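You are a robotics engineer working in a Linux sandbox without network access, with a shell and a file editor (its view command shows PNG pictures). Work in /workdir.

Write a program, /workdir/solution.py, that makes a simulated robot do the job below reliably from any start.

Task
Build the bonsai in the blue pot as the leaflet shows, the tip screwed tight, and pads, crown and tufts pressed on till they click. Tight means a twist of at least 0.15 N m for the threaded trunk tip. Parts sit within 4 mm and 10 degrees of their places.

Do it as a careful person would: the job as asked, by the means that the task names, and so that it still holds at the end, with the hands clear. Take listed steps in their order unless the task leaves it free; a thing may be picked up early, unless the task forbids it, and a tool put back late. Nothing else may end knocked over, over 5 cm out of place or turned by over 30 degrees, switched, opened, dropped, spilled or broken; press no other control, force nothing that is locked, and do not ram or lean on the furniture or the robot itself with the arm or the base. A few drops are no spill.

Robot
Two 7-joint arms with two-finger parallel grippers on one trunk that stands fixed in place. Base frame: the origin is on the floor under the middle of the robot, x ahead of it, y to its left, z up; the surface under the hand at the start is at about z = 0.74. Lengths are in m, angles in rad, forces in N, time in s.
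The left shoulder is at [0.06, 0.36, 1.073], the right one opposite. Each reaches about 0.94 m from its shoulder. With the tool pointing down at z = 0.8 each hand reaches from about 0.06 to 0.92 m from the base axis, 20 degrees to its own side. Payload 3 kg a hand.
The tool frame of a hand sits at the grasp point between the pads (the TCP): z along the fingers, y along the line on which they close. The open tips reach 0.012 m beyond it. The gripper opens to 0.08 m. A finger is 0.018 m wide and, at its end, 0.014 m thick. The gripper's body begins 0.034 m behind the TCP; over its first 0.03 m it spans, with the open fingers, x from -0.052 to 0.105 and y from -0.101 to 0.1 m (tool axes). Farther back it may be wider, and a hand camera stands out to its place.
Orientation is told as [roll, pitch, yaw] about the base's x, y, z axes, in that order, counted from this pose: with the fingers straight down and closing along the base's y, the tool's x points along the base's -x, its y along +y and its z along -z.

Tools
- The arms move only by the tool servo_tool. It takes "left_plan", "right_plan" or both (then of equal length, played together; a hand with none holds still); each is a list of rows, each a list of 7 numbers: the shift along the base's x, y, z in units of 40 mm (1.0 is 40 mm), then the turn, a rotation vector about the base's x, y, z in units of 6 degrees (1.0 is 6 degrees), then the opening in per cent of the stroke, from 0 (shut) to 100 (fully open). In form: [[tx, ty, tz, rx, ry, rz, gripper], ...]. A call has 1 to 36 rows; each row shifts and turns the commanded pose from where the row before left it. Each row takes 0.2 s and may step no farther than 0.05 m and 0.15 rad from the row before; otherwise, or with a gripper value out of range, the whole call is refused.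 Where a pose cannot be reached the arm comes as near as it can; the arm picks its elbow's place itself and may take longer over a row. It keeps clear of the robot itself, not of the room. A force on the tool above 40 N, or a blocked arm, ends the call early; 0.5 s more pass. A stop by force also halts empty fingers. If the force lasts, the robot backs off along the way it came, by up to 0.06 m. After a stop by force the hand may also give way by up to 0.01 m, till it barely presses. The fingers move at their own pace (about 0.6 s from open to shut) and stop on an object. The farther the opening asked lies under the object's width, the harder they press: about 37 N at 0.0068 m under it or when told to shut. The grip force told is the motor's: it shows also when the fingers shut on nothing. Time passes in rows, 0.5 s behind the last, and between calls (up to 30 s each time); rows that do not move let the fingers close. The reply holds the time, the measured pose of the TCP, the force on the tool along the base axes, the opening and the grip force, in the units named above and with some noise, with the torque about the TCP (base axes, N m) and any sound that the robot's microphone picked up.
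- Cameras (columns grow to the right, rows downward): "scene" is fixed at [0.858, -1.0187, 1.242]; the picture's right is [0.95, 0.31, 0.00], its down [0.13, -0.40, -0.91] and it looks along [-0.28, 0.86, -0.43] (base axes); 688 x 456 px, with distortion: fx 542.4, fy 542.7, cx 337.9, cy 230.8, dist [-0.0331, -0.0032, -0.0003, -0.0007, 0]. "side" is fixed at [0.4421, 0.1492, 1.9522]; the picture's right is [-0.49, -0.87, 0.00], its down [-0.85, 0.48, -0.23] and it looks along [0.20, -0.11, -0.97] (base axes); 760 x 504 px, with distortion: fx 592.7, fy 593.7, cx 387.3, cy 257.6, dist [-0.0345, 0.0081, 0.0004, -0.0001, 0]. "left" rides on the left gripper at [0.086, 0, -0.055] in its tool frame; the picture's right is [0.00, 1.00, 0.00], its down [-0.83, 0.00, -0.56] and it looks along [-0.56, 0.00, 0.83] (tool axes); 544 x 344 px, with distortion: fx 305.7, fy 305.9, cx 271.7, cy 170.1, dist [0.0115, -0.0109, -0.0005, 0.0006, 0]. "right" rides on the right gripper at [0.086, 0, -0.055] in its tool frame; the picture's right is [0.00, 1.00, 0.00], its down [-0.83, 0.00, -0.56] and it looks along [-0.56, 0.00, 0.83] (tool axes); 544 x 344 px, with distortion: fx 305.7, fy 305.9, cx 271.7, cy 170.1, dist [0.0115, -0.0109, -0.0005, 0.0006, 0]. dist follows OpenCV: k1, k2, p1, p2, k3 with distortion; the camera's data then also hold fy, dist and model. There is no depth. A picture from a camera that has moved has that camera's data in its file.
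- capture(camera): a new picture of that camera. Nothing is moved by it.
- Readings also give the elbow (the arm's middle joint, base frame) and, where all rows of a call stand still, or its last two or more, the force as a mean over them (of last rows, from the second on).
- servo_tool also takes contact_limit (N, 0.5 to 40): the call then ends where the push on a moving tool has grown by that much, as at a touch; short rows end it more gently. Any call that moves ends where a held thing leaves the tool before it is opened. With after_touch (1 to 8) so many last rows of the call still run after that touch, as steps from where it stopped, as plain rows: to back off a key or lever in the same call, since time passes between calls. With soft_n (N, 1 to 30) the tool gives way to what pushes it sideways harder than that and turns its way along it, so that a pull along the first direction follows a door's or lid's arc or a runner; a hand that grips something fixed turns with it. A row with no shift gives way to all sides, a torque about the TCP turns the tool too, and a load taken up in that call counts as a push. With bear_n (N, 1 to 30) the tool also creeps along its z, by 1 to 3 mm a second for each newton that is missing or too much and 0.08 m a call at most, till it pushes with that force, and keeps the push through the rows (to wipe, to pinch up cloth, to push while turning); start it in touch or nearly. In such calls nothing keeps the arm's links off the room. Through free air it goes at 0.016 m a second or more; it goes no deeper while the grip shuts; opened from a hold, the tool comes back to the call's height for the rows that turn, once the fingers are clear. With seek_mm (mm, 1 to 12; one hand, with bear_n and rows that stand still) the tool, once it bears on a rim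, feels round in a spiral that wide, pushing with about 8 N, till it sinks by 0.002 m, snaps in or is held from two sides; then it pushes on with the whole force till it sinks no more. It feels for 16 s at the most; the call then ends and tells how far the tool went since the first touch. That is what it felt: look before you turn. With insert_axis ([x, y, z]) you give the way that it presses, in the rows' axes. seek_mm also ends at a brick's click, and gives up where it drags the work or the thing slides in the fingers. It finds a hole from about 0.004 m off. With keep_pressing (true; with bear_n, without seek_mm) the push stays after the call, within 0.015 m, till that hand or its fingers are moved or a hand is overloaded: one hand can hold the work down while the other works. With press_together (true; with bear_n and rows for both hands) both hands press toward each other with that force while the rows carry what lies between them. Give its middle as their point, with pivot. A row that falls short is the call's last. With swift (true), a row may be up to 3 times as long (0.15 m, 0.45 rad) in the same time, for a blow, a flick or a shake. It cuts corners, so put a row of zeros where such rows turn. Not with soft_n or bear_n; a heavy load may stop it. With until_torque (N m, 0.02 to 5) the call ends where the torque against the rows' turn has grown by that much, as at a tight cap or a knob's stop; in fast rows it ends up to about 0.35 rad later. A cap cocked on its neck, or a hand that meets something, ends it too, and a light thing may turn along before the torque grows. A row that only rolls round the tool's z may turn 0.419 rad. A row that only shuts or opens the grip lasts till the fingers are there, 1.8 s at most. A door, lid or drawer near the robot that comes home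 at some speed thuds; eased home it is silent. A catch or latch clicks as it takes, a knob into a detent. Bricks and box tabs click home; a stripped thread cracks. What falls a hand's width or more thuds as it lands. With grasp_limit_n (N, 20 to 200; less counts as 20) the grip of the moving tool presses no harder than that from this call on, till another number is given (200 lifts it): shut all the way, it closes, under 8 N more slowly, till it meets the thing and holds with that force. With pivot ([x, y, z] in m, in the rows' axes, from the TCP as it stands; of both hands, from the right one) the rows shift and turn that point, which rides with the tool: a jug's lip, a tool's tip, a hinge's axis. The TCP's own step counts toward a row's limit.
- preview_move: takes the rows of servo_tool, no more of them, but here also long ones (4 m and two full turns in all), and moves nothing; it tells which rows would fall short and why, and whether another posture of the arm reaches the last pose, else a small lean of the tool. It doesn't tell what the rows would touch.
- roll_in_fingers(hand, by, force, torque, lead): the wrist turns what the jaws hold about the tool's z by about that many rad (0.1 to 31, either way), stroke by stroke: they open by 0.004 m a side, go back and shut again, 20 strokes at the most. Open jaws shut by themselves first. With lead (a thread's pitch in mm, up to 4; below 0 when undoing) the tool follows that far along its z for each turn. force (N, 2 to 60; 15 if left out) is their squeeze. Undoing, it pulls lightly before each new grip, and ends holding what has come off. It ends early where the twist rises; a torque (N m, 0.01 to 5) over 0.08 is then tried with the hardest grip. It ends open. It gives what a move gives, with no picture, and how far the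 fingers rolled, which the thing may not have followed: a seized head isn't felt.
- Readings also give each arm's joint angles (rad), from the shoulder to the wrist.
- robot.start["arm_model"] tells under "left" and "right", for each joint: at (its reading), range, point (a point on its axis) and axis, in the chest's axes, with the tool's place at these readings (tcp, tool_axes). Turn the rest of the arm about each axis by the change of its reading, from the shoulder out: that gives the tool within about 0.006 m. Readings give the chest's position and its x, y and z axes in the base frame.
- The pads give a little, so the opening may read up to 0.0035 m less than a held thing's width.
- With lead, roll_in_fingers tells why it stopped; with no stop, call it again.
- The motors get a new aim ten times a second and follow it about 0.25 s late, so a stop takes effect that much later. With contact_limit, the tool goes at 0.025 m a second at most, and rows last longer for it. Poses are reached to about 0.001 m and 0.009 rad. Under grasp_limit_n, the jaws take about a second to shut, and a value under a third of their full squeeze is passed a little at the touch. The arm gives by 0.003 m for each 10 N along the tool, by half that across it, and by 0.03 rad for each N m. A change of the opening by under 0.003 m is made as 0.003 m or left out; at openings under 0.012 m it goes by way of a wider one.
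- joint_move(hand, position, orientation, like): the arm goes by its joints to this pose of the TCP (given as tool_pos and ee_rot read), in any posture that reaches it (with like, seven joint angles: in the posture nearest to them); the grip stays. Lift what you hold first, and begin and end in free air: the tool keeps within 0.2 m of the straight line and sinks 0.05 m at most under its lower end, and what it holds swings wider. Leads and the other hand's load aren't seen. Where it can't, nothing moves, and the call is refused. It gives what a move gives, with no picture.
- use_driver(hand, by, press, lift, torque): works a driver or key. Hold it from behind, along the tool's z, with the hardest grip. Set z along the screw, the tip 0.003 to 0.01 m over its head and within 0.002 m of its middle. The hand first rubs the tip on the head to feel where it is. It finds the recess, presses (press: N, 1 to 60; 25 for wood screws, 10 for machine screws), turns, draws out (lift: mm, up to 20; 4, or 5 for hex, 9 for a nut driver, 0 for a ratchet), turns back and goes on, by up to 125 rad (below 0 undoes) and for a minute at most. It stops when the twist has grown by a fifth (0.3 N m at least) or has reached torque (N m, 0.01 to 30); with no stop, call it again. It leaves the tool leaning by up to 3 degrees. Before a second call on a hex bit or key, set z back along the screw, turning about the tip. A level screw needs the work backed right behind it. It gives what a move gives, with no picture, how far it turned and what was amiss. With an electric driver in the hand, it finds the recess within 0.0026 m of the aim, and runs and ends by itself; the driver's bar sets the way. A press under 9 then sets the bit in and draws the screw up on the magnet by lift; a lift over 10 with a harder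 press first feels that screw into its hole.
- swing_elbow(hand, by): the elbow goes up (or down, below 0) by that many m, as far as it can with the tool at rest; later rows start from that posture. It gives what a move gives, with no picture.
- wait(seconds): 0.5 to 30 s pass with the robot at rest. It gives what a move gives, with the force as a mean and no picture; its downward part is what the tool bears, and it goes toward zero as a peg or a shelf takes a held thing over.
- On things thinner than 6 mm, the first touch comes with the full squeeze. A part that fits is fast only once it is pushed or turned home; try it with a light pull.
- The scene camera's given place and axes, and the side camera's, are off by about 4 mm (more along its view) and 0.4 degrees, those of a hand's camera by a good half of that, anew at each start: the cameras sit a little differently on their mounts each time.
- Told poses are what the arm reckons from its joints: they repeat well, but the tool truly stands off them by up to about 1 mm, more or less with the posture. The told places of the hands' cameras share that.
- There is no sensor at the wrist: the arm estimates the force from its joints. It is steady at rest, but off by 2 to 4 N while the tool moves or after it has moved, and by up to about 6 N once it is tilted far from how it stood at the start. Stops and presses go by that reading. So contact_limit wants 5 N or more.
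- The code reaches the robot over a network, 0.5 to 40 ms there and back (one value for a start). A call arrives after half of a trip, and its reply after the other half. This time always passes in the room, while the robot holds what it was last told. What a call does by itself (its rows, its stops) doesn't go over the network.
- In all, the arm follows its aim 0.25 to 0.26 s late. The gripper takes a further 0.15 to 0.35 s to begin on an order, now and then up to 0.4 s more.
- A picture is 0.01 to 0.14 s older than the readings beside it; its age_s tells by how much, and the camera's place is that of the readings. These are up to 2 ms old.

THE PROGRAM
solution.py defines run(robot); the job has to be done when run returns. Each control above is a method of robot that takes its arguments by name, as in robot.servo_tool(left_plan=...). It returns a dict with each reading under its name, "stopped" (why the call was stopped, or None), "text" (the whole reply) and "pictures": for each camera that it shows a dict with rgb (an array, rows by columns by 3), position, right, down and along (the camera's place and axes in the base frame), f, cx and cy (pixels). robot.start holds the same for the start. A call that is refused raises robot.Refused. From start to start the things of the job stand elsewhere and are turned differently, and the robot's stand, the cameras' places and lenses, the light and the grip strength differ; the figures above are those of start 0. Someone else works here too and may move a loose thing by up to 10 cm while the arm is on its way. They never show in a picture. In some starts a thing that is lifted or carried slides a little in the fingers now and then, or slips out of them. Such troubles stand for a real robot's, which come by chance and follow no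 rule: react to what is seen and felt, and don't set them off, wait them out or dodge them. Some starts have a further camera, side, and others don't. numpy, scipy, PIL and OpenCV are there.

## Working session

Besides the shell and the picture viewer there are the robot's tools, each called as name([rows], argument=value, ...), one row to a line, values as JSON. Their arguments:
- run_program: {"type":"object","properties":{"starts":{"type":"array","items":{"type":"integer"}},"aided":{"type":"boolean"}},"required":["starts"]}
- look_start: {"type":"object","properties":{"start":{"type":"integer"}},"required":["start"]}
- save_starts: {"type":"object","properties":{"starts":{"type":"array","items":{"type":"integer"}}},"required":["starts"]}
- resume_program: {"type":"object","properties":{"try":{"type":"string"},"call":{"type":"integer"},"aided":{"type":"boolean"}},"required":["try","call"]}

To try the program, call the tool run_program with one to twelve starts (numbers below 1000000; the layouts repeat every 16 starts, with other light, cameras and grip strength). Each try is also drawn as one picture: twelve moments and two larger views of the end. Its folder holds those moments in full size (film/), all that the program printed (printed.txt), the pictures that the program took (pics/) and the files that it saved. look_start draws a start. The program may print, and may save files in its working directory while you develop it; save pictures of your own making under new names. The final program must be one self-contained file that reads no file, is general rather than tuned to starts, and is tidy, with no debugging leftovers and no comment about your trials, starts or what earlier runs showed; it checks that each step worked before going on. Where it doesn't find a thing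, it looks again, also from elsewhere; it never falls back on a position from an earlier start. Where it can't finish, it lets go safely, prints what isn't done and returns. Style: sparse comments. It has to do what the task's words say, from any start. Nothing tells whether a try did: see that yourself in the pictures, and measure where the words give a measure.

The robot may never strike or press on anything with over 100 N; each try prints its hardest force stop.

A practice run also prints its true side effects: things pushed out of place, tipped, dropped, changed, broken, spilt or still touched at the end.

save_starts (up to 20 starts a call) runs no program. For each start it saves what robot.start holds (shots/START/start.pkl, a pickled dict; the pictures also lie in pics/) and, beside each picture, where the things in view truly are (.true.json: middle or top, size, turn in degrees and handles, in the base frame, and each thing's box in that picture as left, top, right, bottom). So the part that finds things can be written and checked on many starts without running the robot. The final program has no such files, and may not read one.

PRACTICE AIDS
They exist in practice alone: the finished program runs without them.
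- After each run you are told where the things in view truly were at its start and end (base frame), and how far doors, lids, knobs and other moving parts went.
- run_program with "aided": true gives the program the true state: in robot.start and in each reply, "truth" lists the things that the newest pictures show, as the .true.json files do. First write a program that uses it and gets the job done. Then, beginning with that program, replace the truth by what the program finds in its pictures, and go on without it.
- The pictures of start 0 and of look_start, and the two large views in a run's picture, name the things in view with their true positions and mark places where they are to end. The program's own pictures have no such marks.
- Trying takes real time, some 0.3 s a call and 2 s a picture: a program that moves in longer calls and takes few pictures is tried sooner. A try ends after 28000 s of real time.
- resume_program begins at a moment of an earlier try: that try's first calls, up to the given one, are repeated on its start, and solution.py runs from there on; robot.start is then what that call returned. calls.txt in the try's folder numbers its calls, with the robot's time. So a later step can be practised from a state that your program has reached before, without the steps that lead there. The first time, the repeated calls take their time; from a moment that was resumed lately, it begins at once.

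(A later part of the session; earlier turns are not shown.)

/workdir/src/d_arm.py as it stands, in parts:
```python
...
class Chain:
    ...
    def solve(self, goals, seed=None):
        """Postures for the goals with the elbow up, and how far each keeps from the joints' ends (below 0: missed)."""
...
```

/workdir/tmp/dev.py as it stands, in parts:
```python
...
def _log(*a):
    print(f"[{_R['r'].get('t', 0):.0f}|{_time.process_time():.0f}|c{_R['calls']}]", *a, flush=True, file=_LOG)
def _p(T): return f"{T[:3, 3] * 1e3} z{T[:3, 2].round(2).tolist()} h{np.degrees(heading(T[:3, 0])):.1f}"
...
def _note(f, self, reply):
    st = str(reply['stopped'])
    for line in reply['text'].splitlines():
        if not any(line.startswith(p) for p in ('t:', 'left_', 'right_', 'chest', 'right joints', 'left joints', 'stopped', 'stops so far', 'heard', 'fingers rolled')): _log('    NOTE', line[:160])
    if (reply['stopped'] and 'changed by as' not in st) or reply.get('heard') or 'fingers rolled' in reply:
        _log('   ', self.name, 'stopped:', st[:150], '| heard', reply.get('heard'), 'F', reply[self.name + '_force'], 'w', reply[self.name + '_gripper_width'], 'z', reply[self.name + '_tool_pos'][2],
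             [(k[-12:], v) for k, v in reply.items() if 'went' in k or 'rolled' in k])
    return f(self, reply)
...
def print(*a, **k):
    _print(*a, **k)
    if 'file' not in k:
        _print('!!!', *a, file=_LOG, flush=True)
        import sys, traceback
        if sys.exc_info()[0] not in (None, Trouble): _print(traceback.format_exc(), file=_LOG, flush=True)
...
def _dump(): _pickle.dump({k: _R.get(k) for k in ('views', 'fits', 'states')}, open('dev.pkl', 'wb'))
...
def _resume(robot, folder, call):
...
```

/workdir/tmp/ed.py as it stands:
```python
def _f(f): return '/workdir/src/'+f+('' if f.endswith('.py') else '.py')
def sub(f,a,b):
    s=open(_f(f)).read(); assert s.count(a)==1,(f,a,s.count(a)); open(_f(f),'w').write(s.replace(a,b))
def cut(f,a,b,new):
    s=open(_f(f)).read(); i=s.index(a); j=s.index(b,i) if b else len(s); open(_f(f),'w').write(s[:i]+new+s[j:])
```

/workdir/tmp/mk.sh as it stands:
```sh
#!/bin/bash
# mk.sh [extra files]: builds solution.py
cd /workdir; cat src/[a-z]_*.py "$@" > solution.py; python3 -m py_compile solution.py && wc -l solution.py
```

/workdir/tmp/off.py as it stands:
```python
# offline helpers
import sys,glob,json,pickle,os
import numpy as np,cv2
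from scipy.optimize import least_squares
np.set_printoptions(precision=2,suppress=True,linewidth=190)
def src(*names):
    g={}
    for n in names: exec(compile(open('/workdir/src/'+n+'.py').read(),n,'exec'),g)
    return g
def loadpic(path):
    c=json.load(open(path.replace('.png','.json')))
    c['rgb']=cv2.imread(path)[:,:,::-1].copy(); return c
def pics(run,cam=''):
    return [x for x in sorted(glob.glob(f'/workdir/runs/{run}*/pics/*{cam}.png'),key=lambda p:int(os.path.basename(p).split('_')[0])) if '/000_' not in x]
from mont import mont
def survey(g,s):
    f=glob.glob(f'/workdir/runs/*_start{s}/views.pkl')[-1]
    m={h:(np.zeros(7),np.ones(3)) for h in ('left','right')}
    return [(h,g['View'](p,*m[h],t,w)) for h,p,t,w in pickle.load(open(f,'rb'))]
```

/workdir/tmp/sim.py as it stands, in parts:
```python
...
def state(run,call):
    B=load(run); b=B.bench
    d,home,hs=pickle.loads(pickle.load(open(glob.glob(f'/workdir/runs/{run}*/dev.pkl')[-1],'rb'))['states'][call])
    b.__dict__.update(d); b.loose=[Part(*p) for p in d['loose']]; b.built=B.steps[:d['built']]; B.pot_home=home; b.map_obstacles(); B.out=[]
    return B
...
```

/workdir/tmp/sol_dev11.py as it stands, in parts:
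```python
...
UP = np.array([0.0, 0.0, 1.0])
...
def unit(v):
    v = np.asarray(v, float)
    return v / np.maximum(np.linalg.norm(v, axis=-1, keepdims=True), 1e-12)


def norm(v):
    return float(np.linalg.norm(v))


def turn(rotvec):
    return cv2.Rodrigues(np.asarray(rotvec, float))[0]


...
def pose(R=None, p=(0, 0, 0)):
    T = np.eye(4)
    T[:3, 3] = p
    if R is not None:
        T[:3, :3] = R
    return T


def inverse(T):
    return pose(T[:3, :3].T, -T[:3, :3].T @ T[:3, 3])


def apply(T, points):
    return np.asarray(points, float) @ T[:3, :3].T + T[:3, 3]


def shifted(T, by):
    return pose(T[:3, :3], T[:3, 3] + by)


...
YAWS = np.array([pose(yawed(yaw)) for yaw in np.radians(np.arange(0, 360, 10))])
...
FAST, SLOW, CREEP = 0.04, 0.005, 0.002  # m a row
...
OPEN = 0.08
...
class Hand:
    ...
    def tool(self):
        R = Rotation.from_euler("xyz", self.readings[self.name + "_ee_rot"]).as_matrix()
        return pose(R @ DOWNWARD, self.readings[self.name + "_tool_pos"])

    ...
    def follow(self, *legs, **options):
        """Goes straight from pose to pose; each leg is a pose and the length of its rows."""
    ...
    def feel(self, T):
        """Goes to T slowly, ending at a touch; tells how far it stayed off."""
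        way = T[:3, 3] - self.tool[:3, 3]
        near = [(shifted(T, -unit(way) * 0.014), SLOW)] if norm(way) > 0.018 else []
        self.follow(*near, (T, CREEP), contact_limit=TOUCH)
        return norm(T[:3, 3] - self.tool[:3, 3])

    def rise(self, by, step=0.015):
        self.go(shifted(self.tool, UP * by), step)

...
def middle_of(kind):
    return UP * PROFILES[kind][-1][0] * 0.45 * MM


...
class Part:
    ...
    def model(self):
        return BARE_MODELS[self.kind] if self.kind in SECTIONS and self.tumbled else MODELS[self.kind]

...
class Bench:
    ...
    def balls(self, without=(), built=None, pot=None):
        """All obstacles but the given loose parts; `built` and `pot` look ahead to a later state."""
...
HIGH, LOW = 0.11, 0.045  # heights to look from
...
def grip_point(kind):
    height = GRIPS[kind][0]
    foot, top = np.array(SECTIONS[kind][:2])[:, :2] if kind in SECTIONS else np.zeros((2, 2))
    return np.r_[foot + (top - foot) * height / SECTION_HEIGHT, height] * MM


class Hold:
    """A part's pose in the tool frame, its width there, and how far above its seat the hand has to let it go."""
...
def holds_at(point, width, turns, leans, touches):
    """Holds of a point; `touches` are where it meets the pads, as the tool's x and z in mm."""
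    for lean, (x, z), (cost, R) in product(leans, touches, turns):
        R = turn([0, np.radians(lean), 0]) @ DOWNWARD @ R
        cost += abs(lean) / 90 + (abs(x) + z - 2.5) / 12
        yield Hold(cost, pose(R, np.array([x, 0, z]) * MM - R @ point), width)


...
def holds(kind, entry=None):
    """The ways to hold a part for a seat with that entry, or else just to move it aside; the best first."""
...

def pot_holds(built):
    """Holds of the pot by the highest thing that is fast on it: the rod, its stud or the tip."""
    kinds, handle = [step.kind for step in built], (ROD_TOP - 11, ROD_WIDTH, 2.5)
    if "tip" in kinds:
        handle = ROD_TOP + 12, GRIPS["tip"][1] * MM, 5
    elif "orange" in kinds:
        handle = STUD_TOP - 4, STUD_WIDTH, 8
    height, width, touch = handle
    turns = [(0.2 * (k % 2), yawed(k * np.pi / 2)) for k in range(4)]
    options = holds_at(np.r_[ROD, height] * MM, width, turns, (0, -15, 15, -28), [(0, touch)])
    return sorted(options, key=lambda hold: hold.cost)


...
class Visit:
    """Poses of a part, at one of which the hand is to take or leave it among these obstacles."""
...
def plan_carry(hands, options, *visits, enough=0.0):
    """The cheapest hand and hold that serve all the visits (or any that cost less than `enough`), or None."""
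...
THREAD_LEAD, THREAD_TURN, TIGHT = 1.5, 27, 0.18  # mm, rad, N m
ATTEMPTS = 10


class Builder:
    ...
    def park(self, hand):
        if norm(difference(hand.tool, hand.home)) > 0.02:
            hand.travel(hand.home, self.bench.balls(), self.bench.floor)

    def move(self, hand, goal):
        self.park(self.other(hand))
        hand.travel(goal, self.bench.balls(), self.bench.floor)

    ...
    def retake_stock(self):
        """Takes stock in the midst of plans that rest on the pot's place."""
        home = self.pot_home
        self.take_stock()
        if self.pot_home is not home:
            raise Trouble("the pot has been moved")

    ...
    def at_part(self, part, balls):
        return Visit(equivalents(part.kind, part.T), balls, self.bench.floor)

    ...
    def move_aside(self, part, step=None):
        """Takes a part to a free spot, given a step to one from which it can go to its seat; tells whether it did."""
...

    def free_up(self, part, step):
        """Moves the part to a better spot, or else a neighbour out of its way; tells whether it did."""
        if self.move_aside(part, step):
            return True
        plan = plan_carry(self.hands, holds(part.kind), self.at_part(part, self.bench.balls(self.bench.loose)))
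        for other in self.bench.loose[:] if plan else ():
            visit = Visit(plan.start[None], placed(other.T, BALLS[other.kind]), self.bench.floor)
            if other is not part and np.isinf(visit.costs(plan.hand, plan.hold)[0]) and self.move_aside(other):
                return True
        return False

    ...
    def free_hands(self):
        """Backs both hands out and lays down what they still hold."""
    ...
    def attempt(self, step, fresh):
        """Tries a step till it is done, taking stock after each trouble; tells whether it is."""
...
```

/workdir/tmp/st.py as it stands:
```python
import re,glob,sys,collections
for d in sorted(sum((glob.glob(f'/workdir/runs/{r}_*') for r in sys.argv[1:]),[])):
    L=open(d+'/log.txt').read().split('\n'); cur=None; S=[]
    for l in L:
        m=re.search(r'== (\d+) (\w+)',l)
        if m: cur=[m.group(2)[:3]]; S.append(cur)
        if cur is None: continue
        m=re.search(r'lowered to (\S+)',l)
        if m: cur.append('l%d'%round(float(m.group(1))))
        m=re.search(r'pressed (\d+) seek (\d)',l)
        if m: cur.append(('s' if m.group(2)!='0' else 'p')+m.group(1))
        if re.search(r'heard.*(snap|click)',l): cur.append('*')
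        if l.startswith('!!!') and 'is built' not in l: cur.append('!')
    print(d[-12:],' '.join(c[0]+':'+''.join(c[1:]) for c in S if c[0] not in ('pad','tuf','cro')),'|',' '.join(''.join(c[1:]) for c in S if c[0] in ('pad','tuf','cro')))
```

```bash
cd /workdir && grep -h NOTE runs/060_*/log.txt | sed 's/.*NOTE //' | sed 's/[0-9.-]\+/N/g' | sort | uniq -c | sort -rn | head -20; grep -n "leant" runs/060_*/log.txt | cut -c1-200; awk '/== 19/{f=1} f' runs/060_start160/log.txt | grep -v NOTE | cut -c1-260 | head -50; grep -B3 -A12 "no clear way" runs/060_start154/log.txt | grep -v NOTE | cut -c1-260; cd tmp; python3 st.py 060
```

```text
   1034 head pan, tilt: [N, N]
    274 right hand out of reach, approached as far as the arm can: row N
    257 left hand out of reach, approached as far as the arm can: row N
     44 the right tool went since the first touch: [N, N, N]
     24 strokes: N
     21 the left tool went since the first touch: [N, N, N]
[1314|173|c698] == 19 crown on the tip
[1314|173|c698] plan crown right cost 0.68 lean 15 w 58 at [0. 0. 5.] drop 0 from [ 888.7 -310.2  756. ] z[0.25, 0.04, -0.97] h-170.0 to [676.2 -66.  973.5] z[0.04, 0.25, -0.97] h-100.0
[1321|173|c701]    part [151] [-0.   1.1 -0.1]mm [-0.  0.  0.]deg share 0.98 n133 last 0.98 n133
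[1324|173|c705]    part [151, 152] [ 0.2  0.  -0.1]mm [-0.  0.  0.]deg share 0.50 n301 last 0.12 n168
!!! crown on the tip: the crown is not where it was
[1335|173|c710]     elbow 3 right [-0.21, -0.86, -0.18, 2.78, -0.15, 1.22, -0.28] [-0.21, -0.86, -0.18, 2.78, -0.15, 1.22, -0.28]
[1377|180|c741] inspect crown [ 966.4 -330.9  740.2] z[0.0, 0.0, 1.0] h0.0 True True 166
[1377|180|c741] pot [661.7 -75.5 739.9] z[-0.0, 0.0, 1.0] h-83.5 mounts [array([ 1.4, -0.8, -1.6, -2.7, -2.6,  3.7,  1. ]), array([ 0.1, -1.7,  1.7,  2.6, -2.1, -0.9,  1.4])]
[1377|180|c741] loose 1 [('crown', 966, -331, 0)]
[1377|180|c741] >> shift_pot [0. 0. 0.]mm [0. 0. 0.]deg
[1377|180|c741] >> make_room 
[1377|180|c741] == 19 crown on the tip
[1377|180|c741] >> move_aside ('crown', array([ 966.4, -330.9]))
!!! crown on the tip: no grasp takes the crown to its place
[1391|181|c746]     elbow 3 right [-0.18, -0.87, -0.21, 2.77, -0.17, 1.23, -0.26] [-0.18, -0.86, -0.21, 2.77, -0.17, 1.23, -0.26]
[1420|186|c772] pot [661.6 -75.3 740.3] z[-0.0, 0.0, 1.0] h-83.5 mounts [array([ 1.4, -0.8, -1.6, -2.7, -2.6,  3.7,  1. ]), array([ 0.1, -1.7,  1.7,  2.6, -2.1, -0.9,  1.4])]
[1420|186|c772] loose 1 [('crown', 963, -330, 0)]
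[1420|187|c772] >> shift_pot [0. 0. 0.]mm [0. 0. 0.]deg
[1420|187|c772] >> make_room 
[1420|187|c772] == 19 crown on the tip
[1420|187|c772] >> move_aside ('crown', array([ 962.5, -330. ]))
!!! crown on the tip: no grasp takes the crown to its place
[1458|193|c799] pot [661.8 -75.3 740. ] z[-0.0, 0.0, 1.0] h-83.7 mounts [array([ 1.4, -0.8, -1.6, -2.7, -2.6,  3.7,  1. ]), array([ 0.1, -1.7,  1.7,  2.6, -2.1, -0.9,  1.4])]
[1458|193|c799] loose 1 [('crown', 965, -330, 0)]
[1458|194|c799] >> shift_pot [0. 0. 0.]mm [0. 0. 0.]deg
[1458|194|c799] >> make_room 
[1458|194|c799] == 19 crown on the tip
[1458|194|c799] >> move_aside ('crown', array([ 965., -330.]))
!!! crown on the tip: no grasp takes the crown to its place
[1485|195|c816]     elbow 3 left [-0.18, -0.86, -0.21, 2.77, -0.16, 1.23, -0.27] [-0.18, -0.86, -0.21, 2.77, -0.16, 1.23, -0.27]
[1497|200|c828] pot [661.7 -75.4 739.8] z[-0.0, 0.0, 1.0] h-83.6 mounts [array([ 1.4, -0.8, -1.6, -2.7, -2.6,  3.7,  1. ]), array([ 0.1, -1.7,  1.7,  2.6, -2.1, -0.9,  1.4])]
[1497|200|c828] loose 1 [('crown', 965, -330, 0)]
[1497|200|c828] >> shift_pot [0. 0. 0.]mm [0. 0. 0.]deg
[1497|200|c828] >> make_room 
[1497|200|c828] == 19 crown on the tip
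[1497|200|c828] >> move_aside ('crown', array([ 965., -330.]))
!!! crown on the tip: no grasp takes the crown to its place
[1524|202|c845]     elbow 3 left [-0.16, -0.86, -0.23, 2.77, -0.18, 1.23, -0.26] [-0.16, -0.86, -0.23, 2.77, -0.18, 1.23, -0.26]
[1536|206|c857] pot [661.7 -75.2 740.1] z[-0.0, 0.0, 1.0] h-83.5 mounts [array([ 1.4, -0.8, -1.6, -2.7, -2.6,  3.7,  1. ]), array([ 0.1, -1.7,  1.7,  2.6, -2.1, -0.9,  1.4])]
[1536|206|c857] loose 1 [('crown', 965, -330, 0)]
[1536|206|c857] >> shift_pot [0. 0. 0.]mm [0. 0. 0.]deg
[1536|206|c857] >> make_room 
[1536|206|c857] == 19 crown on the tip
[1536|206|c857] >> move_aside ('crown', array([ 965., -330.]))
!!! crown on the tip: no grasp takes the crown to its place
[1576|213|c884] pot [661.6 -75.3 740.1] z[-0.0, 0.0, 1.0] h-83.6 mounts [array([ 1.4, -0.8, -1.6, -2.7, -2.6,  3.7,  1. ]), array([ 0.1, -1.7,  1.7,  2.6, -2.1, -0.9,  1.4])]
[1576|213|c884] loose 1 [('crown', 965, -330, 0)]
[1576|213|c884] >> shift_pot [0. 0. 0.]mm [0. 0. 0.]deg
[1576|213|c884] >> make_room 
[1576|213|c884] == 19 crown on the tip
[416|96|c209]     elbow 3 left [1.43, 0.73, -1.1, 2.34, -1.12, -0.32, -1.33] [1.3, 0.56, -0.76, 2.49, 0.05, -0.26, -2.48]
[416|96|c209]     travel left [-0.1 -0.2 -0.3]mm [0.1 0.2 0.3]deg ik [0.38, 0.37, -0.01, 2.26, -1.84, 0.22, -0.98] real [1.3, 0.56, -0.76, 2.49, 0.05, -0.26, -2.48]
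!!! tuft: no clear way for the left arm
[430|97|c215]     elbow 3 left [-1.46, -0.97, 0.99, 2.43, 0.48, 1.68, -0.87] [-0.72, -0.52, 0.45, 2.47, 0.08, 1.51, -0.39]
[433|97|c217]     travel left [-0.8  0.7  0.1]mm [-0.1 -0.   0.1]deg ik [-0.16, 0.03, -0.0, 1.96, -0.05, 1.46, -0.14] real [-1.05, 0.05, 0.91, 1.96, -0.08, 1.46, -0.11]
[437|97|c222]     elbow 3 left [-0.98, -0.19, 0.78, 2.26, 0.24, 0.83, -0.34] [-0.98, -0.2, 0.78, 2.26, 0.24, 0.83, -0.34]
[437|97|c222]     travel left [-1.1  0.3  0.2]mm [-0.1  0.   0.1]deg ik [-0.17, -0.14, -0.0, 2.26, 0.05, 0.81, -0.2] real [-0.98, -0.2, 0.78, 2.26, 0.24, 0.83, -0.34]
060_start150 lar:l3 med:l-1 sma:l0 red:l95 yel:! yel:! yel:l68 blu:l44 whi:l22 ora:l1 tip:l4 | l1p19*p24 l8*s19 l1p19*p24 l6s19*p24 l1*p19 l1*p19 l6s19*p24 ! l1p19*p24 l2*p19 l9*s19 l6*s19
060_start151 lar:l1 med:l-1 sma:l-1 red:l34 yel:! yel:l8 blu:l45 whi:l12 ora:l0 tip:l6 | l6*s19 l8*s19 l9*s19 l1*p19 l7*s19 l1*p19 l0*p19 l1*p19 l1*p19 l2*p19 l1*p19
060_start152 lar:l-1 med:l-1 sma:l0 red:l38 yel:l8 blu:l44 whi:l22 ora:l24s9l1 tip:l4 | l6*s19 l6*s19 l2*p19 l1p19*p24 l6*s19 l10*s19 l1*p19 l7*s19 l7*s19 l2*p19 l7*s19
060_start153 lar:l-1 med:l0 sma:l-1 red:l126s9l87 yel:l10 blu:l39 whi:l18 ora:l0 tip:l12s8 | l12*s19 l7*s19 l2*p19 l1*p19 l0*p19 l5*s19 l5*s19 l-1*p19 l6*s19 l1*p19 l8*s19
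060_start154 lar:l-1 med:l-1 sma:l-2 red:l97 yel:l101s9l58 blu:l42 whi:l18 ora:l0 tip:l4 | !! l1*p19 l6*s19 l8*s19 l1*p19 l2p19*p24 l2*p19 l1*p19 l8*s19 l1*p19 l1*p19 l6*s19
060_start155 lar:l0 med:l-1 sma:l-1 red:l38 yel:l8 blu:l45 whi:! whi:l22 ora:l1 tip:l9s8 | l1*p19 l0p19*p24 l6s19*p24 l0*p19 l6*s19 l2*p19 l0*p19 l1*p19 l8*s19 l2p19*p24 l7*s19
060_start156 lar:l-1 med:l-1 sma:l0 red:l38 yel:l8 blu:l39 whi:l19 ora:l2 tip:l5 | l7*s19 l7*s19 l2*p19 l7*s19 l7*s19 l7*s19 l1*p19 l7s19*p24 ! l2*p19 ! l1*p19 l8*s19
060_start157 lar:l0 med:l-1 sma:l-1 red:l97 yel:l74 blu:l45 whi:l21 ora:l1 tip:l9 | l0*p19 l7*s19 l0*p19 l2*p19 l0*p19 l1*p19 l0*p19 l6*s19 l7*s19 l10*s19 l7*s19
060_start158 lar:l0 med:l-1 sma:! sma:l-1 red:l34 yel:l9 blu:l42 whi:l50s9l13 ora:l24s9l2 tip:l5 | l0p19*p24 l8*s19 l0*p19 l0*p19 l1p19*p24 l1*p19 l1*p19 l7s19*p24 l1*p19 l2p19*p24 l7*s19
060_start159 lar:l-1 med:l-1 sma:l-1 red:l37 yel:l8 blu:l41 whi:l21 ora:l1 tip:l5 | l6*s19 l0*p19 l1p19*p24 l1*p19 l1*p19 l8*s19 l5s19*p24 ! l7s19*p24 l2*p19 l2*p19 l8*s19
060_start160 lar:l-2 med:l-2 sma:l-1 red:l99 yel:l7 blu:l43 whi:l23 ora:l0 tip:l4 | l0*p19 l1*p19 l1*p19 l0p19*p24 l1*p19 l2*p19 l5s19*p24 ! l6*s19 l8*s19 l7*s19 ! ! ! ! ! ! ! ! ! !!
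060_start163 lar:l0 med:l0 sma:l-1 red:l37 yel:l11 blu:l48 whi:l21 ora:l0 tip:l5 | l1*p19 l7*s19 l7*s19 l1*p19 l1*p19 l7*s19 l2*p19 l0*p19 l7*s19 l0*p19 l1*p19
```

View /workdir/runs/060_start160/film.png

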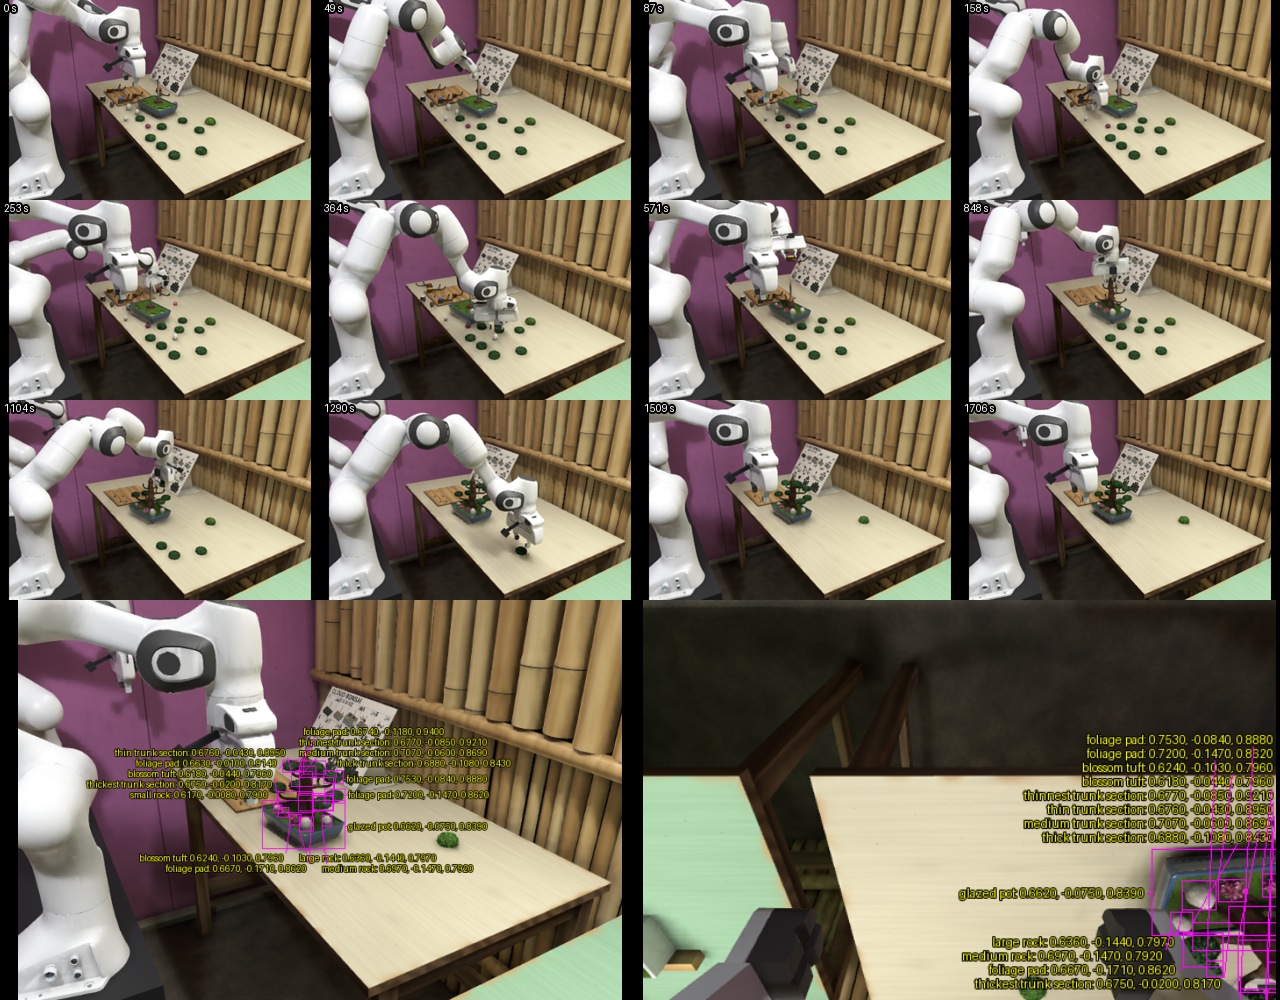

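```bash
cd /workdir && grep -n -A14 "^PROFILES" src/b_models.py; grep -n -A28 "^class Part" src/f_find.py; cat tmp/x2.py; cd tmp; cat > w2.py <<'EOF'
from sim import *
np.set_printoptions(precision=4,suppress=True,linewidth=200)
B=state('060_start160',741); b=B.bench; h=B.hands[1]; p=b.loose[0]
print(h.chain.span,h.chain.wrist,h.chain.point[1], norm(apply(p.T,grip_point('crown'))-h.chain.point[1]))
for z in (10.5,12,14,16,18,20,22):
    for x in (0,-4,4):
        opts=sorted(holds_at(grip_point('crown'),.0575,[(0,np.eye(3))],[s*l for l in (36,43,49,55,62) for s in (-1,1)],[(x,z)]),key=lambda h:h.cost)
        pl=plan_carry(B.hands,opts,B.at_part(p,b.balls([p])))
        print(z,x,pl and (round(pl.cost,2), (pl.start@inverse(pl.hold.T))[:3,2], pl.hold.T[:3,2], h.chain.solve((pl.start@inverse(pl.hold.T))[None])))
EOF
python3 w2.py
```

```text
41:PROFILES = {
42-    "large rock": [(0, 15), (10, 15.5), (18, 16.7), (28, 14.3), (36, 9), (40, 3)],
43-    "medium rock": [(0, 12), (8, 12.3), (14, 13.5), (22, 11.5), (28, 7.3), (31, 2.3)],
44-    "small rock": [(0, 9), (7, 9.3), (12, 10.8), (18, 9.5), (23.5, 6), (26, 2)],
45-    "tuft": [(0, 9.6), (5.4, 13.9), (10.7, 14.1), (17.2, 11.6), (21.4, 4.9)],
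46-    "pad": [(0, 21), (6, 25.9), (12, 25.3), (19, 20.9), (23.9, 7)],
47-    "crown": [(0, 23), (7, 29), (15, 29), (25, 23), (32, 8)],
48-    "tip": [(0, 13), (15.2, 12.8), (26.2, 7.2), (30, 4)],
49-}
50-LEAFY = ("tuft", "pad", "crown")
51-TIP_PEG_FOOT = 30.0
52-LEAFLET_WIDTH = 0.42
53-# the pegs and rests on the wooden board, from its middle
54-BOARD_PEGS = [(-98, -99), (-98, -4), (-98, 96), (57, -85), (57, 96)]
55-BOARD_RESTS = [(-61, -105), (-49, -10), (-49, 90)]
244:class Part:
245-    """A loose part; it is not `sure` where it may have tumbled, and `perched` where it lies on the pot."""
246-
247-    def __init__(self, kind, T, sure=True, perched=False):
248-        self.kind, self.name, self.T, self.sure, self.perched = kind, name_of(kind), T, sure, perched
249-
250-    @property
251-    def tumbled(self):
252-        return self.kind != "tip" and tilt_of(self.T) > (0.7 if self.kind in SECTIONS else 0.25)
253-
254-    @property
255-    def astray(self):
256-        """Whether it has to be put on the table the right way up before it can be built in."""
257-        return self.perched or self.tumbled
258-
259-    @property
260-    def model(self):
261-        return BARE_MODELS[self.kind] if self.kind in SECTIONS and self.tumbled else MODELS[self.kind]
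262-
263-    @property
264-    def rests(self):
265-        """The tilts to put it down at, the best first; from a small one it rocks onto its foot."""
266-        if self.kind == "tip":
267-            return [TIP_LEAN * (tilt_of(self.T) > 1.2)]
268-        return [0, 0.25, 0.5] if self.tumbled else [0]
269-
270-
271-def find_parts(grid, views, hidden, floor_at, wanted, known=()):
272-    """The loose parts of the wanted kinds; the known ones help to tell the rocks apart."""
def run(robot):
    B=_resume(robot,'047_start120',449); b=B.bench
    def weak(self, hand, step, goal):
        hand.clicked=False
        for _ in range(1):
            if self.lower(hand, goal, -0.002) > .004: hand.press(9, seek=6)
        step.clicked = hand.clicked
        if not step.clicked: self.refit_hold(hand, hand.look())
        _log('weak', step.clicked, _d(hand.tool @ hand.hold, goal))
        return step.clicked or norm(difference(hand.tool @ hand.hold, goal)[:3]) < 0.005
    Builder.press_on=weak
    try:
        n=len(b.built)
        for s in B.steps[n:]:
            if not B.attempt(s,True): break
        B.free_hands()
        for h in B.hands: B.park(h)
        B.look_round(B.hands[0],apply(b.pot,UP*.1),.3,1)
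    finally: _dump()
0.7194403827256457 [ 0.0874 -0.0108 -0.207 ] [ 0.06  -0.36   1.073] 0.9622657415348059
10.5 0 None
10.5 -4 None
10.5 4 None
12 0 None
12 -4 None
12 4 None
14 0 None
14 -4 None
14 4 None
16 0 None
16 -4 None
16 4 None
18 0 None
18 -4 None
18 4 None
20 0 None
20 -4 None
20 4 None
22 0 None
22 -4 None
22 4 None
```

```bash
cd /workdir/tmp && python3 - <<'EOF'
from ed import *
sub('h_plan','''def pot_holds(built):''','''def raking_holds():
    """Ways to lay the end of one open finger, which reaches the farthest, on a point."""
    options = []
    for lean, side, roll in product((-78, -70, -60, 60, 70, 78), (-1, 1), (0, 0.2)):
        hold, = holds_at(np.zeros(3), OPEN, [(0, turn([side * roll, 0, 0]))], [lean], [(8 * np.sign(lean), 10)])
        options.append(Hold(0.0, shifted(hold.T, [0, side * (OPEN / 2 + 0.007), 0]), OPEN))
    return options


def pot_holds(built):''')
EOF
cat > w2.py <<'EOF'
from sim import *
np.set_printoptions(precision=3,suppress=True,linewidth=200)
B=state('060_start160',741); b=B.bench; h=B.hands[1]; p=b.loose[0]
print(h.chain.range)
for dx in (0,.01,.02,.025,.03,.035):
  top=p.T[:3,3]+[dx,0,.032]
  for o in raking_holds():
    pl=plan_carry(B.hands,[o],Visit(pose(None,top)@YAWS,b.balls([p]),b.floor,0))
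    if pl:
        T=pl.start@inverse(o.T)
        print(dx,round(pl.cost,2),o.T[:3,3],'z',T[:3,2],'ydrop',T[2,1].round(2),h.chain.solve(T[None]))
EOF
python3 w2.py
```

```text
[[-2.862  2.862]
 [-1.728  1.728]
 [-2.862  2.862]
 [ 0.105  3.037]
 [-2.862  2.862]
 [-0.576  3.124]
 [-3.648  2.077]]
0 0.51 [-0.008 -0.047  0.01 ] z [ 0.905 -0.373 -0.204] ydrop 0.2 (array([[ 0.132,  1.408, -0.264,  0.762, -2.101,  0.462, -0.815]]), array([0.237]))
0 0.38 [-0.008  0.047  0.01 ] z [ 0.826  0.525 -0.204] ydrop -0.2 (array([[-0.101,  1.392,  0.265,  0.81 ,  1.932,  0.559,  0.92 ]]), array([0.285]))
0 1.2 [-0.008 -0.047  0.01 ] z [ 0.883 -0.321 -0.342] ydrop 0.0 (array([[ 0.07 ,  1.467, -0.266,  0.641, -1.858,  0.27 , -0.879]]), array([0.116]))
0 0.61 [-0.008 -0.047  0.01 ] z [ 0.86  -0.385 -0.335] ydrop 0.2 (array([[ 0.099,  1.42 , -0.257,  0.715, -1.788,  0.352, -1.129]]), array([0.191]))
0 0.38 [-0.008  0.047  0.01 ] z [ 0.72   0.604 -0.342] ydrop 0.0 (array([[-0.103,  1.391,  0.246,  0.807,  1.573,  0.576,  0.996]]), array([0.283]))
0 0.43 [-0.008  0.047  0.01 ] z [ 0.78   0.529 -0.335] ydrop -0.2 (array([[-0.072,  1.39 ,  0.252,  0.781,  1.676,  0.47 ,  1.175]]), array([0.257]))
0 0.96 [-0.008 -0.047  0.01 ] z [ 0.7   -0.519 -0.49 ] ydrop 0.2 (array([[ 0.127,  1.394, -0.216,  0.755, -1.254,  0.508, -1.558]]), array([0.231]))
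0 0.4 [-0.008  0.047  0.01 ] z [ 0.663  0.557 -0.5  ] ydrop 0.0 (array([[-0.067,  1.381,  0.221,  0.795,  1.274,  0.492,  1.297]]), array([0.27]))
0 0.47 [-0.008  0.047  0.01 ] z [ 0.7    0.519 -0.49 ] ydrop -0.2 (array([[-0.045,  1.395,  0.223,  0.755,  1.286,  0.434,  1.565]]), array([0.23]))
0.01 0.63 [-0.008  0.047  0.01 ] z [ 0.826  0.525 -0.204] ydrop -0.2 (array([[-0.078,  1.477,  0.277,  0.663,  1.833,  0.533,  1.022]]), array([0.138]))
0.01 0.63 [-0.008  0.047  0.01 ] z [ 0.72   0.604 -0.342] ydrop 0.0 (array([[-0.083,  1.475,  0.246,  0.665,  1.485,  0.577,  1.099]]), array([0.14]))
0.01 0.69 [-0.008  0.047  0.01 ] z [ 0.78   0.529 -0.335] ydrop -0.2 (array([[-0.049,  1.48 ,  0.253,  0.631,  1.56 ,  0.464,  1.301]]), array([0.106]))
0.01 0.67 [-0.008  0.047  0.01 ] z [ 0.663  0.557 -0.5  ] ydrop 0.0 (array([[-0.048,  1.471,  0.21 ,  0.642,  1.181,  0.518,  1.41 ]]), array([0.118]))
```

```bash
cd /workdir/tmp && python3 - <<'EOF'
from ed import *
sub('i_job','''    def free_up(self, part, step):
        """Moves the part to a better spot, or else a neighbour out of its way; tells whether it did."""
        if self.move_aside(part, step):
            return True
        plan = plan_carry(self.hands, holds(part.kind), self.at_part(part, self.bench.balls(self.bench.loose)))
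        for other in self.bench.loose[:] if plan else ():
''','''    def rake_in(self, part):
        """Draws a part that no grip reaches nearer, with one finger on its top; tells whether it did."""
        bench, middle = self.bench, apply(part.T, middle_of(part.kind))
        hand, points = self.hands[int(middle[1] < 0)], apply(part.T, part.model.points)
        away, balls = middle - hand.chain.point[1], bench.balls([part])
        way = -unit(away * [1, 1, 0]) * RAKE
        top = np.r_[middle[:2], points[np.linalg.norm(points[:, :2] - middle[:2], axis=1) < 0.016, 2].max()]
        for share in (-0.06, 0, 0.12) if norm(away) > hand.chain.span + 0.19 else ():
            visit = Visit(pose(None, top + way * share) @ YAWS, np.vstack([balls, balls - [*way, 0]]), bench.floor, 0)
            if plan := plan_carry([hand], raking_holds(), visit):
                tool, hand.opening = plan.start @ inverse(plan.hold.T), OPEN
                self.move(hand, shifted(tool, UP * 0.02))
                hand.feel(shifted(tool, -UP * 0.01))
                hand.follow((shifted(hand.tool, -UP * 0.002), CREEP), (shifted(hand.tool, way - UP * 0.002), SLOW))
                hand.rise(HIGH)
                self.retake_stock()
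                return True
        return False

    def free_up(self, part, step):
        """Moves the part to a better spot, or else a neighbour out of its way; tells whether it did."""
        if self.move_aside(part, step):
            return True
        plan = plan_carry(self.hands, holds(part.kind), self.at_part(part, self.bench.balls(self.bench.loose)))
        if plan is None:
            return self.rake_in(part)
        for other in self.bench.loose[:]:
''')
sub('i_job','''ATTEMPTS = 10
''','''RAKE = 0.06  # how far a part is drawn in from beyond the reach
ATTEMPTS = 10
''')
EOF
grep -n -A6 "^def middle_of" ../src/*.py; cat > x2.py <<'EOF'
_fo = Hand.follow
def run(robot):
    B=_resume(robot,'060_start160',741); b=B.bench
    def fo(self,*legs,**o):
        r=_fo(self,*legs,**o)
        if self.tool[0,3]>0.85 and self.tool[2,3]<0.82:
            _log('follow',_p(self.tool),r['stopped'],r['right_force'],r['right_joint angles']); robot.capture(camera='scene'); robot.capture(camera='right')
        return r
    Hand.follow=fo
    try:
        for s in B.steps[len(b.built):]:
            if not B.attempt(s,True): break
        B.free_hands()
        for h in B.hands: B.park(h)
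    finally: _dump()
EOF
cd ..; bash tmp/mk.sh tmp/dev.py tmp/x2.py; sed -i "s/^    for line in reply\['text'\].splitlines():/    for line in reply['text'].splitlines() if 'leant' in reply['text'] else ():/; s/if not any(line.startswith(p) for p in .*)): _log('    NOTE'/if 'leant' in line: _log('    NOTE'/" tmp/dev.py; grep -n -B1 "NOTE" tmp/dev.py;  bash tmp/mk.sh tmp/dev.py tmp/x2.py
```

```text
../src/f_find.py:202:def middle_of(kind):
../src/f_find.py-203-    return UP * PROFILES[kind][-1][0] * 0.45 * MM
../src/f_find.py-204-
../src/f_find.py-205-
../src/f_find.py-206-def resting(kind, xy, floor, tilt=0.0, yaw=0.0):
../src/f_find.py-207-    """The pose of a round part with its middle over xy."""
../src/f_find.py-208-    R = yawed(yaw) @ turn([0, tilt, 0])
2672 solution.py
31-    for line in reply['text'].splitlines() if 'leant' in reply['text'] else ():
32:        if 'leant' in line: _log('    NOTE', line[:160])
2672 solution.py
```

resume_program(try="060_start160", call=741)

```text
start 160: the program ran to its end; ended at 1506 s after 87 calls; force stops 0; side effects: none; picture: runs/061_start160/film.png
truly, at the start (base frame, m): glazed pot middle [0.72, -0.035, 0.839], turned -78.0 degrees; large rock middle [0.581, 0.051, 0.76], turned -60.0 degrees; medium rock middle [0.597, -0.028, 0.755], turned 109.0 degrees; small rock middle [0.511, -0.069, 0.753], turned -135.0 degrees; thickest trunk section middle [0.868, 0.169, 0.755], turned 86.0 degrees; thick trunk section middle [0.614, 0.353, 0.768], turned -4.0 degrees; medium trunk section middle [0.601, 0.156, 0.768], turned -91.0 degrees; thin trunk section middle [0.489, 0.243, 0.759], turned 76.0 degrees; thinnest trunk section middle [0.703, 0.189, 0.768], turned 4.0 degrees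; blossom tuft middle [0.856, -0.023, 0.75], turned 152.0 degrees; blossom tuft middle [0.581, -0.191, 0.75], turned 3.0 degrees; foliage pad middle [0.683, -0.497, 0.75], turned 6.0 degrees; foliage pad middle [0.539, -0.296, 0.75], turned 144.0 degrees; foliage pad middle [0.563, -0.467, 0.75], turned 43.0 degrees; foliage pad middle [0.583, -0.094, 0.75], turned 0.0 degrees; foliage pad middle [0.788, -0.349, 0.75], turned 141.0 degrees
truly, at the end (base frame, m): glazed pot middle [0.662, -0.075, 0.839], turned -84.0 degrees; large rock middle [0.636, -0.144, 0.797], turned -124.0 degrees; medium rock middle [0.697, -0.147, 0.792], turned 144.0 degrees; small rock middle [0.617, -0.008, 0.79], turned 167.0 degrees; thickest trunk section middle [0.675, -0.02, 0.817], turned -84.0 degrees; thick trunk section middle [0.688, -0.108, 0.843], turned -83.0 degrees; medium trunk section middle [0.707, -0.06, 0.869], turned -84.0 degrees; thin trunk section middle [0.676, -0.043, 0.895], turned -84.0 degrees; thinnest trunk section middle [0.677, -0.085, 0.921], turned -84.0 degrees; blossom tuft middle [0.618, -0.044, 0.796], turned 114.0 degrees; blossom tuft middle [0.624, -0.103, 0.796], turned 57.0 degrees; foliage pad middle [0.674, -0.118, 0.94], turned 117.0 degrees; foliage pad middle [0.72, -0.147, 0.862], turned 59.0 degrees; foliage pad middle [0.663, -0.01, 0.914], turned 120.0 degrees; foliage pad middle [0.667, -0.171, 0.862], turned 175.0 degrees; foliage pad middle [0.753, -0.084, 0.888], turned -45.0 degrees
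```

```bash
cd /workdir && cut -c1-250 runs/061_start160/log.txt | head -50; ls runs/061_start160/pics | head -60; cat tmp/mont.py
```

```text
[1378|1|c741] == 19 crown on the tip
[1378|1|c741] >> move_aside ('crown', array([ 966.4, -330.9]))
[1394|3|c744] follow [ 941.1 -295.7  811.1] z[0.83, 0.53, -0.2] h-12.4 None [-2.2, -0.1, -0.6] [-0.243, 1.421, 0.611, 0.822, 1.625, 0.419, 0.899]
[1397|3|c745] follow [ 942.1 -297.4  788.8] z[0.83, 0.52, -0.2] h-12.0 stopped in row 12 (right hand): the force on the tool changed by as much as was asked; the commanded pose now lies on the row's line, as far along as the tool got [-1.3, 0.3, -0.5
[1400|3|c746] follow [ 882.3 -298.9  789.3] z[0.83, 0.52, -0.2] h-11.7 None [2.0, -0.4, 4.1] [-0.468, 1.316, 0.744, 1.206, 1.859, 0.433, 0.485]
[1410|3|c750]     elbow 2 right [-0.92, -0.92, 0.43, 2.76, 0.36, 1.28, -0.76] [-0.55, -0.84, 0.12, 2.77, 0.1, 1.22, -0.51]
[1454|9|c780]     elbow 3 right [-0.26, 0.86, 0.31, 1.5, -0.72, 0.24, -2.61] [-0.15, 0.84, 0.19, 1.52, -0.51, 0.2, -2.74]
[1467|9|c787] inspect crown [ 909.9 -331.9  740.2] z[0.0, 0.0, 1.0] h0.0 True True 15
[1467|9|c787] pot [661.4 -75.4 740.6] z[-0.0, 0.0, 1.0] h-83.5 mounts [array([ 1.4, -0.8, -1.6, -2.7, -2.6,  3.7,  1. ]), array([ 0.1, -1.7,  1.7,  2.6, -2.1, -0.9,  1.4])]
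[1467|9|c787] loose 1 [('crown', 910, -332, 0)]
[1467|10|c787] plan crown right cost 0.83 lean 29 w 58 at [0.  0.  7.5] drop 0 from [ 906.3 -332.5  757.7] z[0.48, 0.08, -0.87] h-170.0 to [675.2 -69.  975.6] z[0.14, 0.46, -0.87] h-107.2
[1473|10|c789]    part [16] [-2.5  0.  -0.2]mm [-0.  0. -0.]deg share 1.00 n101 last 1.00 n101
[1475|10|c790] follow [ 904.6 -332.5  803.2] z[0.48, 0.08, -0.87] h-170.0 None [-1.0, 1.5, 0.5] [0.031, 1.148, 0.003, 1.126, 0.183, 0.368, -0.297]
[1476|10|c791] follow [ 904.3 -332.4  802.7] z[0.48, 0.08, -0.87] h-170.0 None [-1.3, 0.8, -0.1] [0.031, 1.148, 0.003, 1.126, 0.183, 0.368, -0.297]
[1476|10|c792]    part [16, 17] [ 0.3  0.1 -0.4]mm [-0. -0.  0.]deg share 0.96 n274 last 0.93 n174
[1476|10|c793] follow [ 904.3 -332.6  786.8] z[0.48, 0.08, -0.87] h-170.0 None [-1.2, 0.9, 0.7] [0.03, 1.187, 0.007, 1.096, 0.182, 0.36, -0.298]
[1480|10|c794] follow [ 904.4 -332.8  756.9] z[0.48, 0.08, -0.87] h-170.0 None [-0.8, 1.2, 2.2] [0.028, 1.267, 0.01, 1.028, 0.18, 0.349, -0.3]
[1480|10|c795] follow [ 904.4 -332.8  757. ] z[0.48, 0.08, -0.87] h-170.0 None [-0.8, 1.2, 2.2] [0.028, 1.267, 0.01, 1.028, 0.18, 0.347, -0.3]
[1484|10|c797] follow [ 904.  -332.7  796.9] z[0.47, 0.09, -0.88] h-170.1 None [-0.5, 0.9, -0.9] [0.026, 1.162, 0.009, 1.11, 0.178, 0.377, -0.295]
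[1484|10|c797]   took crown w 0.0549 grip 28.3
[1488|11|c799]    held [18] [-0.5  0.3  0.9]mm [ 0.   2.1 -0. ]deg share 0.98 n83 last 0.98 n83
[1488|11|c799]    pot [18] [0. 0. 0.]mm [0. 0. 0.]deg share 0.00 n0 last 0.00 n0
[1488|11|c799]    built [18] [0.  0.2 0.1]mm [-0.  0. -0.]deg share 1.00 n15 last 1.00 n15
[1490|11|c801]    held [19] [-0.5  0.1  0.8]mm [-0.   2.2  0. ]deg share 0.96 n84 last 0.96 n84
[1490|11|c801]    pot [18, 19] [-0.1  0.4  0. ]mm [-0. -0. -0.]deg share 0.75 n111 last 0.75 n111
[1490|11|c801]    built [18, 19] [0.2 0.2 0.6]mm [-0.   0.1  0.2]deg share 1.00 n74 last 1.00 n59
[1493|11|c803]   lowered to 5.9 (asked -2) off [ 0.  -0.4  5.9]mm [0.1 0.  0.3]deg F [-3.8, -3.1, 1.4] w 0.0546
[1493|11|c804]     right stopped: stopped in row 3 (right hand): it sank and bears again, or is held from two sides; the commanded pose is now the measured one | heard snap F [-2.1, -0.3, 2.1] w 0.0546 z 0.9746 [(' first touch', [-0.0003, -0.0009, -0
[1496|11|c804]   pressed 19 seek 6 off [-0.1 -1.3 -1.3]mm [ 0.9 -0.6  0.3]deg F [-2.1, -0.3, 2.1] w 0.0546
[1506|11|c810]     elbow 3 right [-0.64, -0.86, 0.19, 2.77, 0.16, 1.22, -0.56] [-0.63, -0.86, 0.19, 2.77, 0.15, 1.22, -0.56]
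795_right.json
795_right.png
799_scene.json
799_scene.png
800_right.json
800_right.png
802_scene.json
802_scene.png
803_right.json
803_right.png
805_scene.json
805_scene.png
806_right.json
806_right.png
812_left.json
812_left.png
814_left.json
814_left.png
816_left.json
816_left.png
818_left.json
818_left.png
820_left.json
820_left.png
822_left.json
822_left.png
825_right.json
825_right.png
827_right.json
827_right.png
829_right.json
829_right.png
831_right.json
831_right.png
834_right.json
834_right.png
836_right.json
836_right.png
842_right.json
842_right.png
845_right.json
845_right.png
847_right.json
847_right.png
849_right.json
849_right.png
852_scene.json
852_scene.png
853_right.json
853_right.png
855_scene.json
855_scene.png
856_right.json
856_right.png
857_right.json
857_right.png
859_scene.json
859_scene.png
860_right.json
860_right.png
import cv2,numpy as np,glob,sys,os
def mont(ims,cols,out='/workdir/tmp/a.png',labels=None):
    h=max(i.shape[0] for i in ims);w=max(i.shape[1] for i in ims)
    rows=(len(ims)+cols-1)//cols
    o=np.zeros((rows*h,cols*w,3),np.uint8)
    for k,i in enumerate(ims):
        i=i.copy()
        if labels: cv2.putText(i,str(labels[k]),(3,14),0,0.5,(255,255,0),1)
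        o[k//cols*h:k//cols*h+i.shape[0],k%cols*w:k%cols*w+i.shape[1]]=i
    cv2.imwrite(out,o)
if __name__=='__main__':
    d=sys.argv[1]; a,b=int(sys.argv[2]),int(sys.argv[3]); cols=int(sys.argv[4]); k=float(sys.argv[5]) if len(sys.argv)>5 else 1
    f=[x for x in sorted(glob.glob(d+'/pics/*.png')) if '000_' not in x][a:b]
    ims=[cv2.imread(x) for x in f]
    if len(sys.argv)>6:
        x0,y0,x1,y1=map(int,sys.argv[6].split(',')); ims=[i[y0:y1,x0:x1] for i in ims]
    ims=[cv2.resize(i,None,fx=k,fy=k,interpolation=cv2.INTER_CUBIC if k>1 else cv2.INTER_AREA) for i in ims]
    mont(ims,cols,labels=[os.path.basename(x)[:-4] for x in f])
```

```bash
cd /workdir && python3 tmp/mont.py runs/061_start160 1 7 2 0.9; cat src/f_find.py | sed -n 195,243p
```

```text
    return fit_best(BARE_MODELS[name], starts, views, hidden, doubt(0.005, 0.002, 0.1, 0.1), (7, 5, 3, 2))


def grounded(kind, T, floor):
    return shifted(T, UP * (floor - apply(T, MODELS[kind].points)[:, 2].min()))


def middle_of(kind):
    return UP * PROFILES[kind][-1][0] * 0.45 * MM


def resting(kind, xy, floor, tilt=0.0, yaw=0.0):
    """The pose of a round part with its middle over xy."""
    R = yawed(yaw) @ turn([0, tilt, 0])
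    return grounded(kind, pose(R, np.r_[xy, 0] - R @ middle_of(kind)), floor)


def postures(kind):
    """The tilts and yaws in which a round part can lie."""
    lean = np.pi / 2 if kind in LEAFY else ROCK_LEAN if kind in HOLLOWS else TIP_LEAN
    return [(0, 0), *((lean, yaw) for yaw in np.radians(np.arange(0, 360, 30)))] + [(np.pi, 0)] * (kind in LEAFY)


def underside_seen(kind, T, views, hidden):
    """From -1 to 1: whether the pictures show the smooth underside with its dark socket where this pose has it."""
    radius, votes = PROFILES[kind][0][1], []
    smooth = apply(T, np.vstack([ring(0, 0, 0, r, 24) for r in np.linspace(6, 0.8 * radius, 4)]) * MM)
    socket = apply(T, np.vstack([ring(0, 0, 0, r, 12) for r in (0, 1.5, 3)]) * MM)
    for view, mask in zip(views, hidden):
        uv = view.project(smooth)
        if unit(T[:3, 3] - view.camera[:3, 3]) @ T[:3, 2] > 0.35 and view.inside(uv).all() and not view.sample(
                uv, np.uint8(mask)).any():
            low, middle, high = np.percentile(view.sample(uv).sum(-1), [15, 50, 85])
            votes.append(high - low < 0.2 * middle and view.sample(view.project(socket)).sum(-1).min() < 0.75 * middle)
    return 2 * np.mean(votes) - 1 if votes else 0.0


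def fit_posture(kind, middles, views, hidden):
    """The best fit of a round part that may lie any way up, with its middle near one of these points."""
    fits = []
    for middle, (tilt, yaw) in product(middles, postures(kind)):
        R = yawed(yaw) @ turn([0, tilt, 0])
        spread = doubt(0.006, 0.006, 0.12 if tilt == ROCK_LEAN else 0.06, 0.2)
        fit = fit_pose(MODELS[kind], pose(R, middle - R @ middle_of(kind)), views, spread, (12, 9, 6, 4, 3), hidden)
        merit = fit.seen.sum() / (len(fit.seen) + 20) + 0.04 * (tilt == 0)
        fits.append((merit + 0.3 * underside_seen(kind, fit.T, views, hidden) if kind in LEAFY else merit, fit))
    return max(fits, key=lambda pair: pair[0])[1]
```

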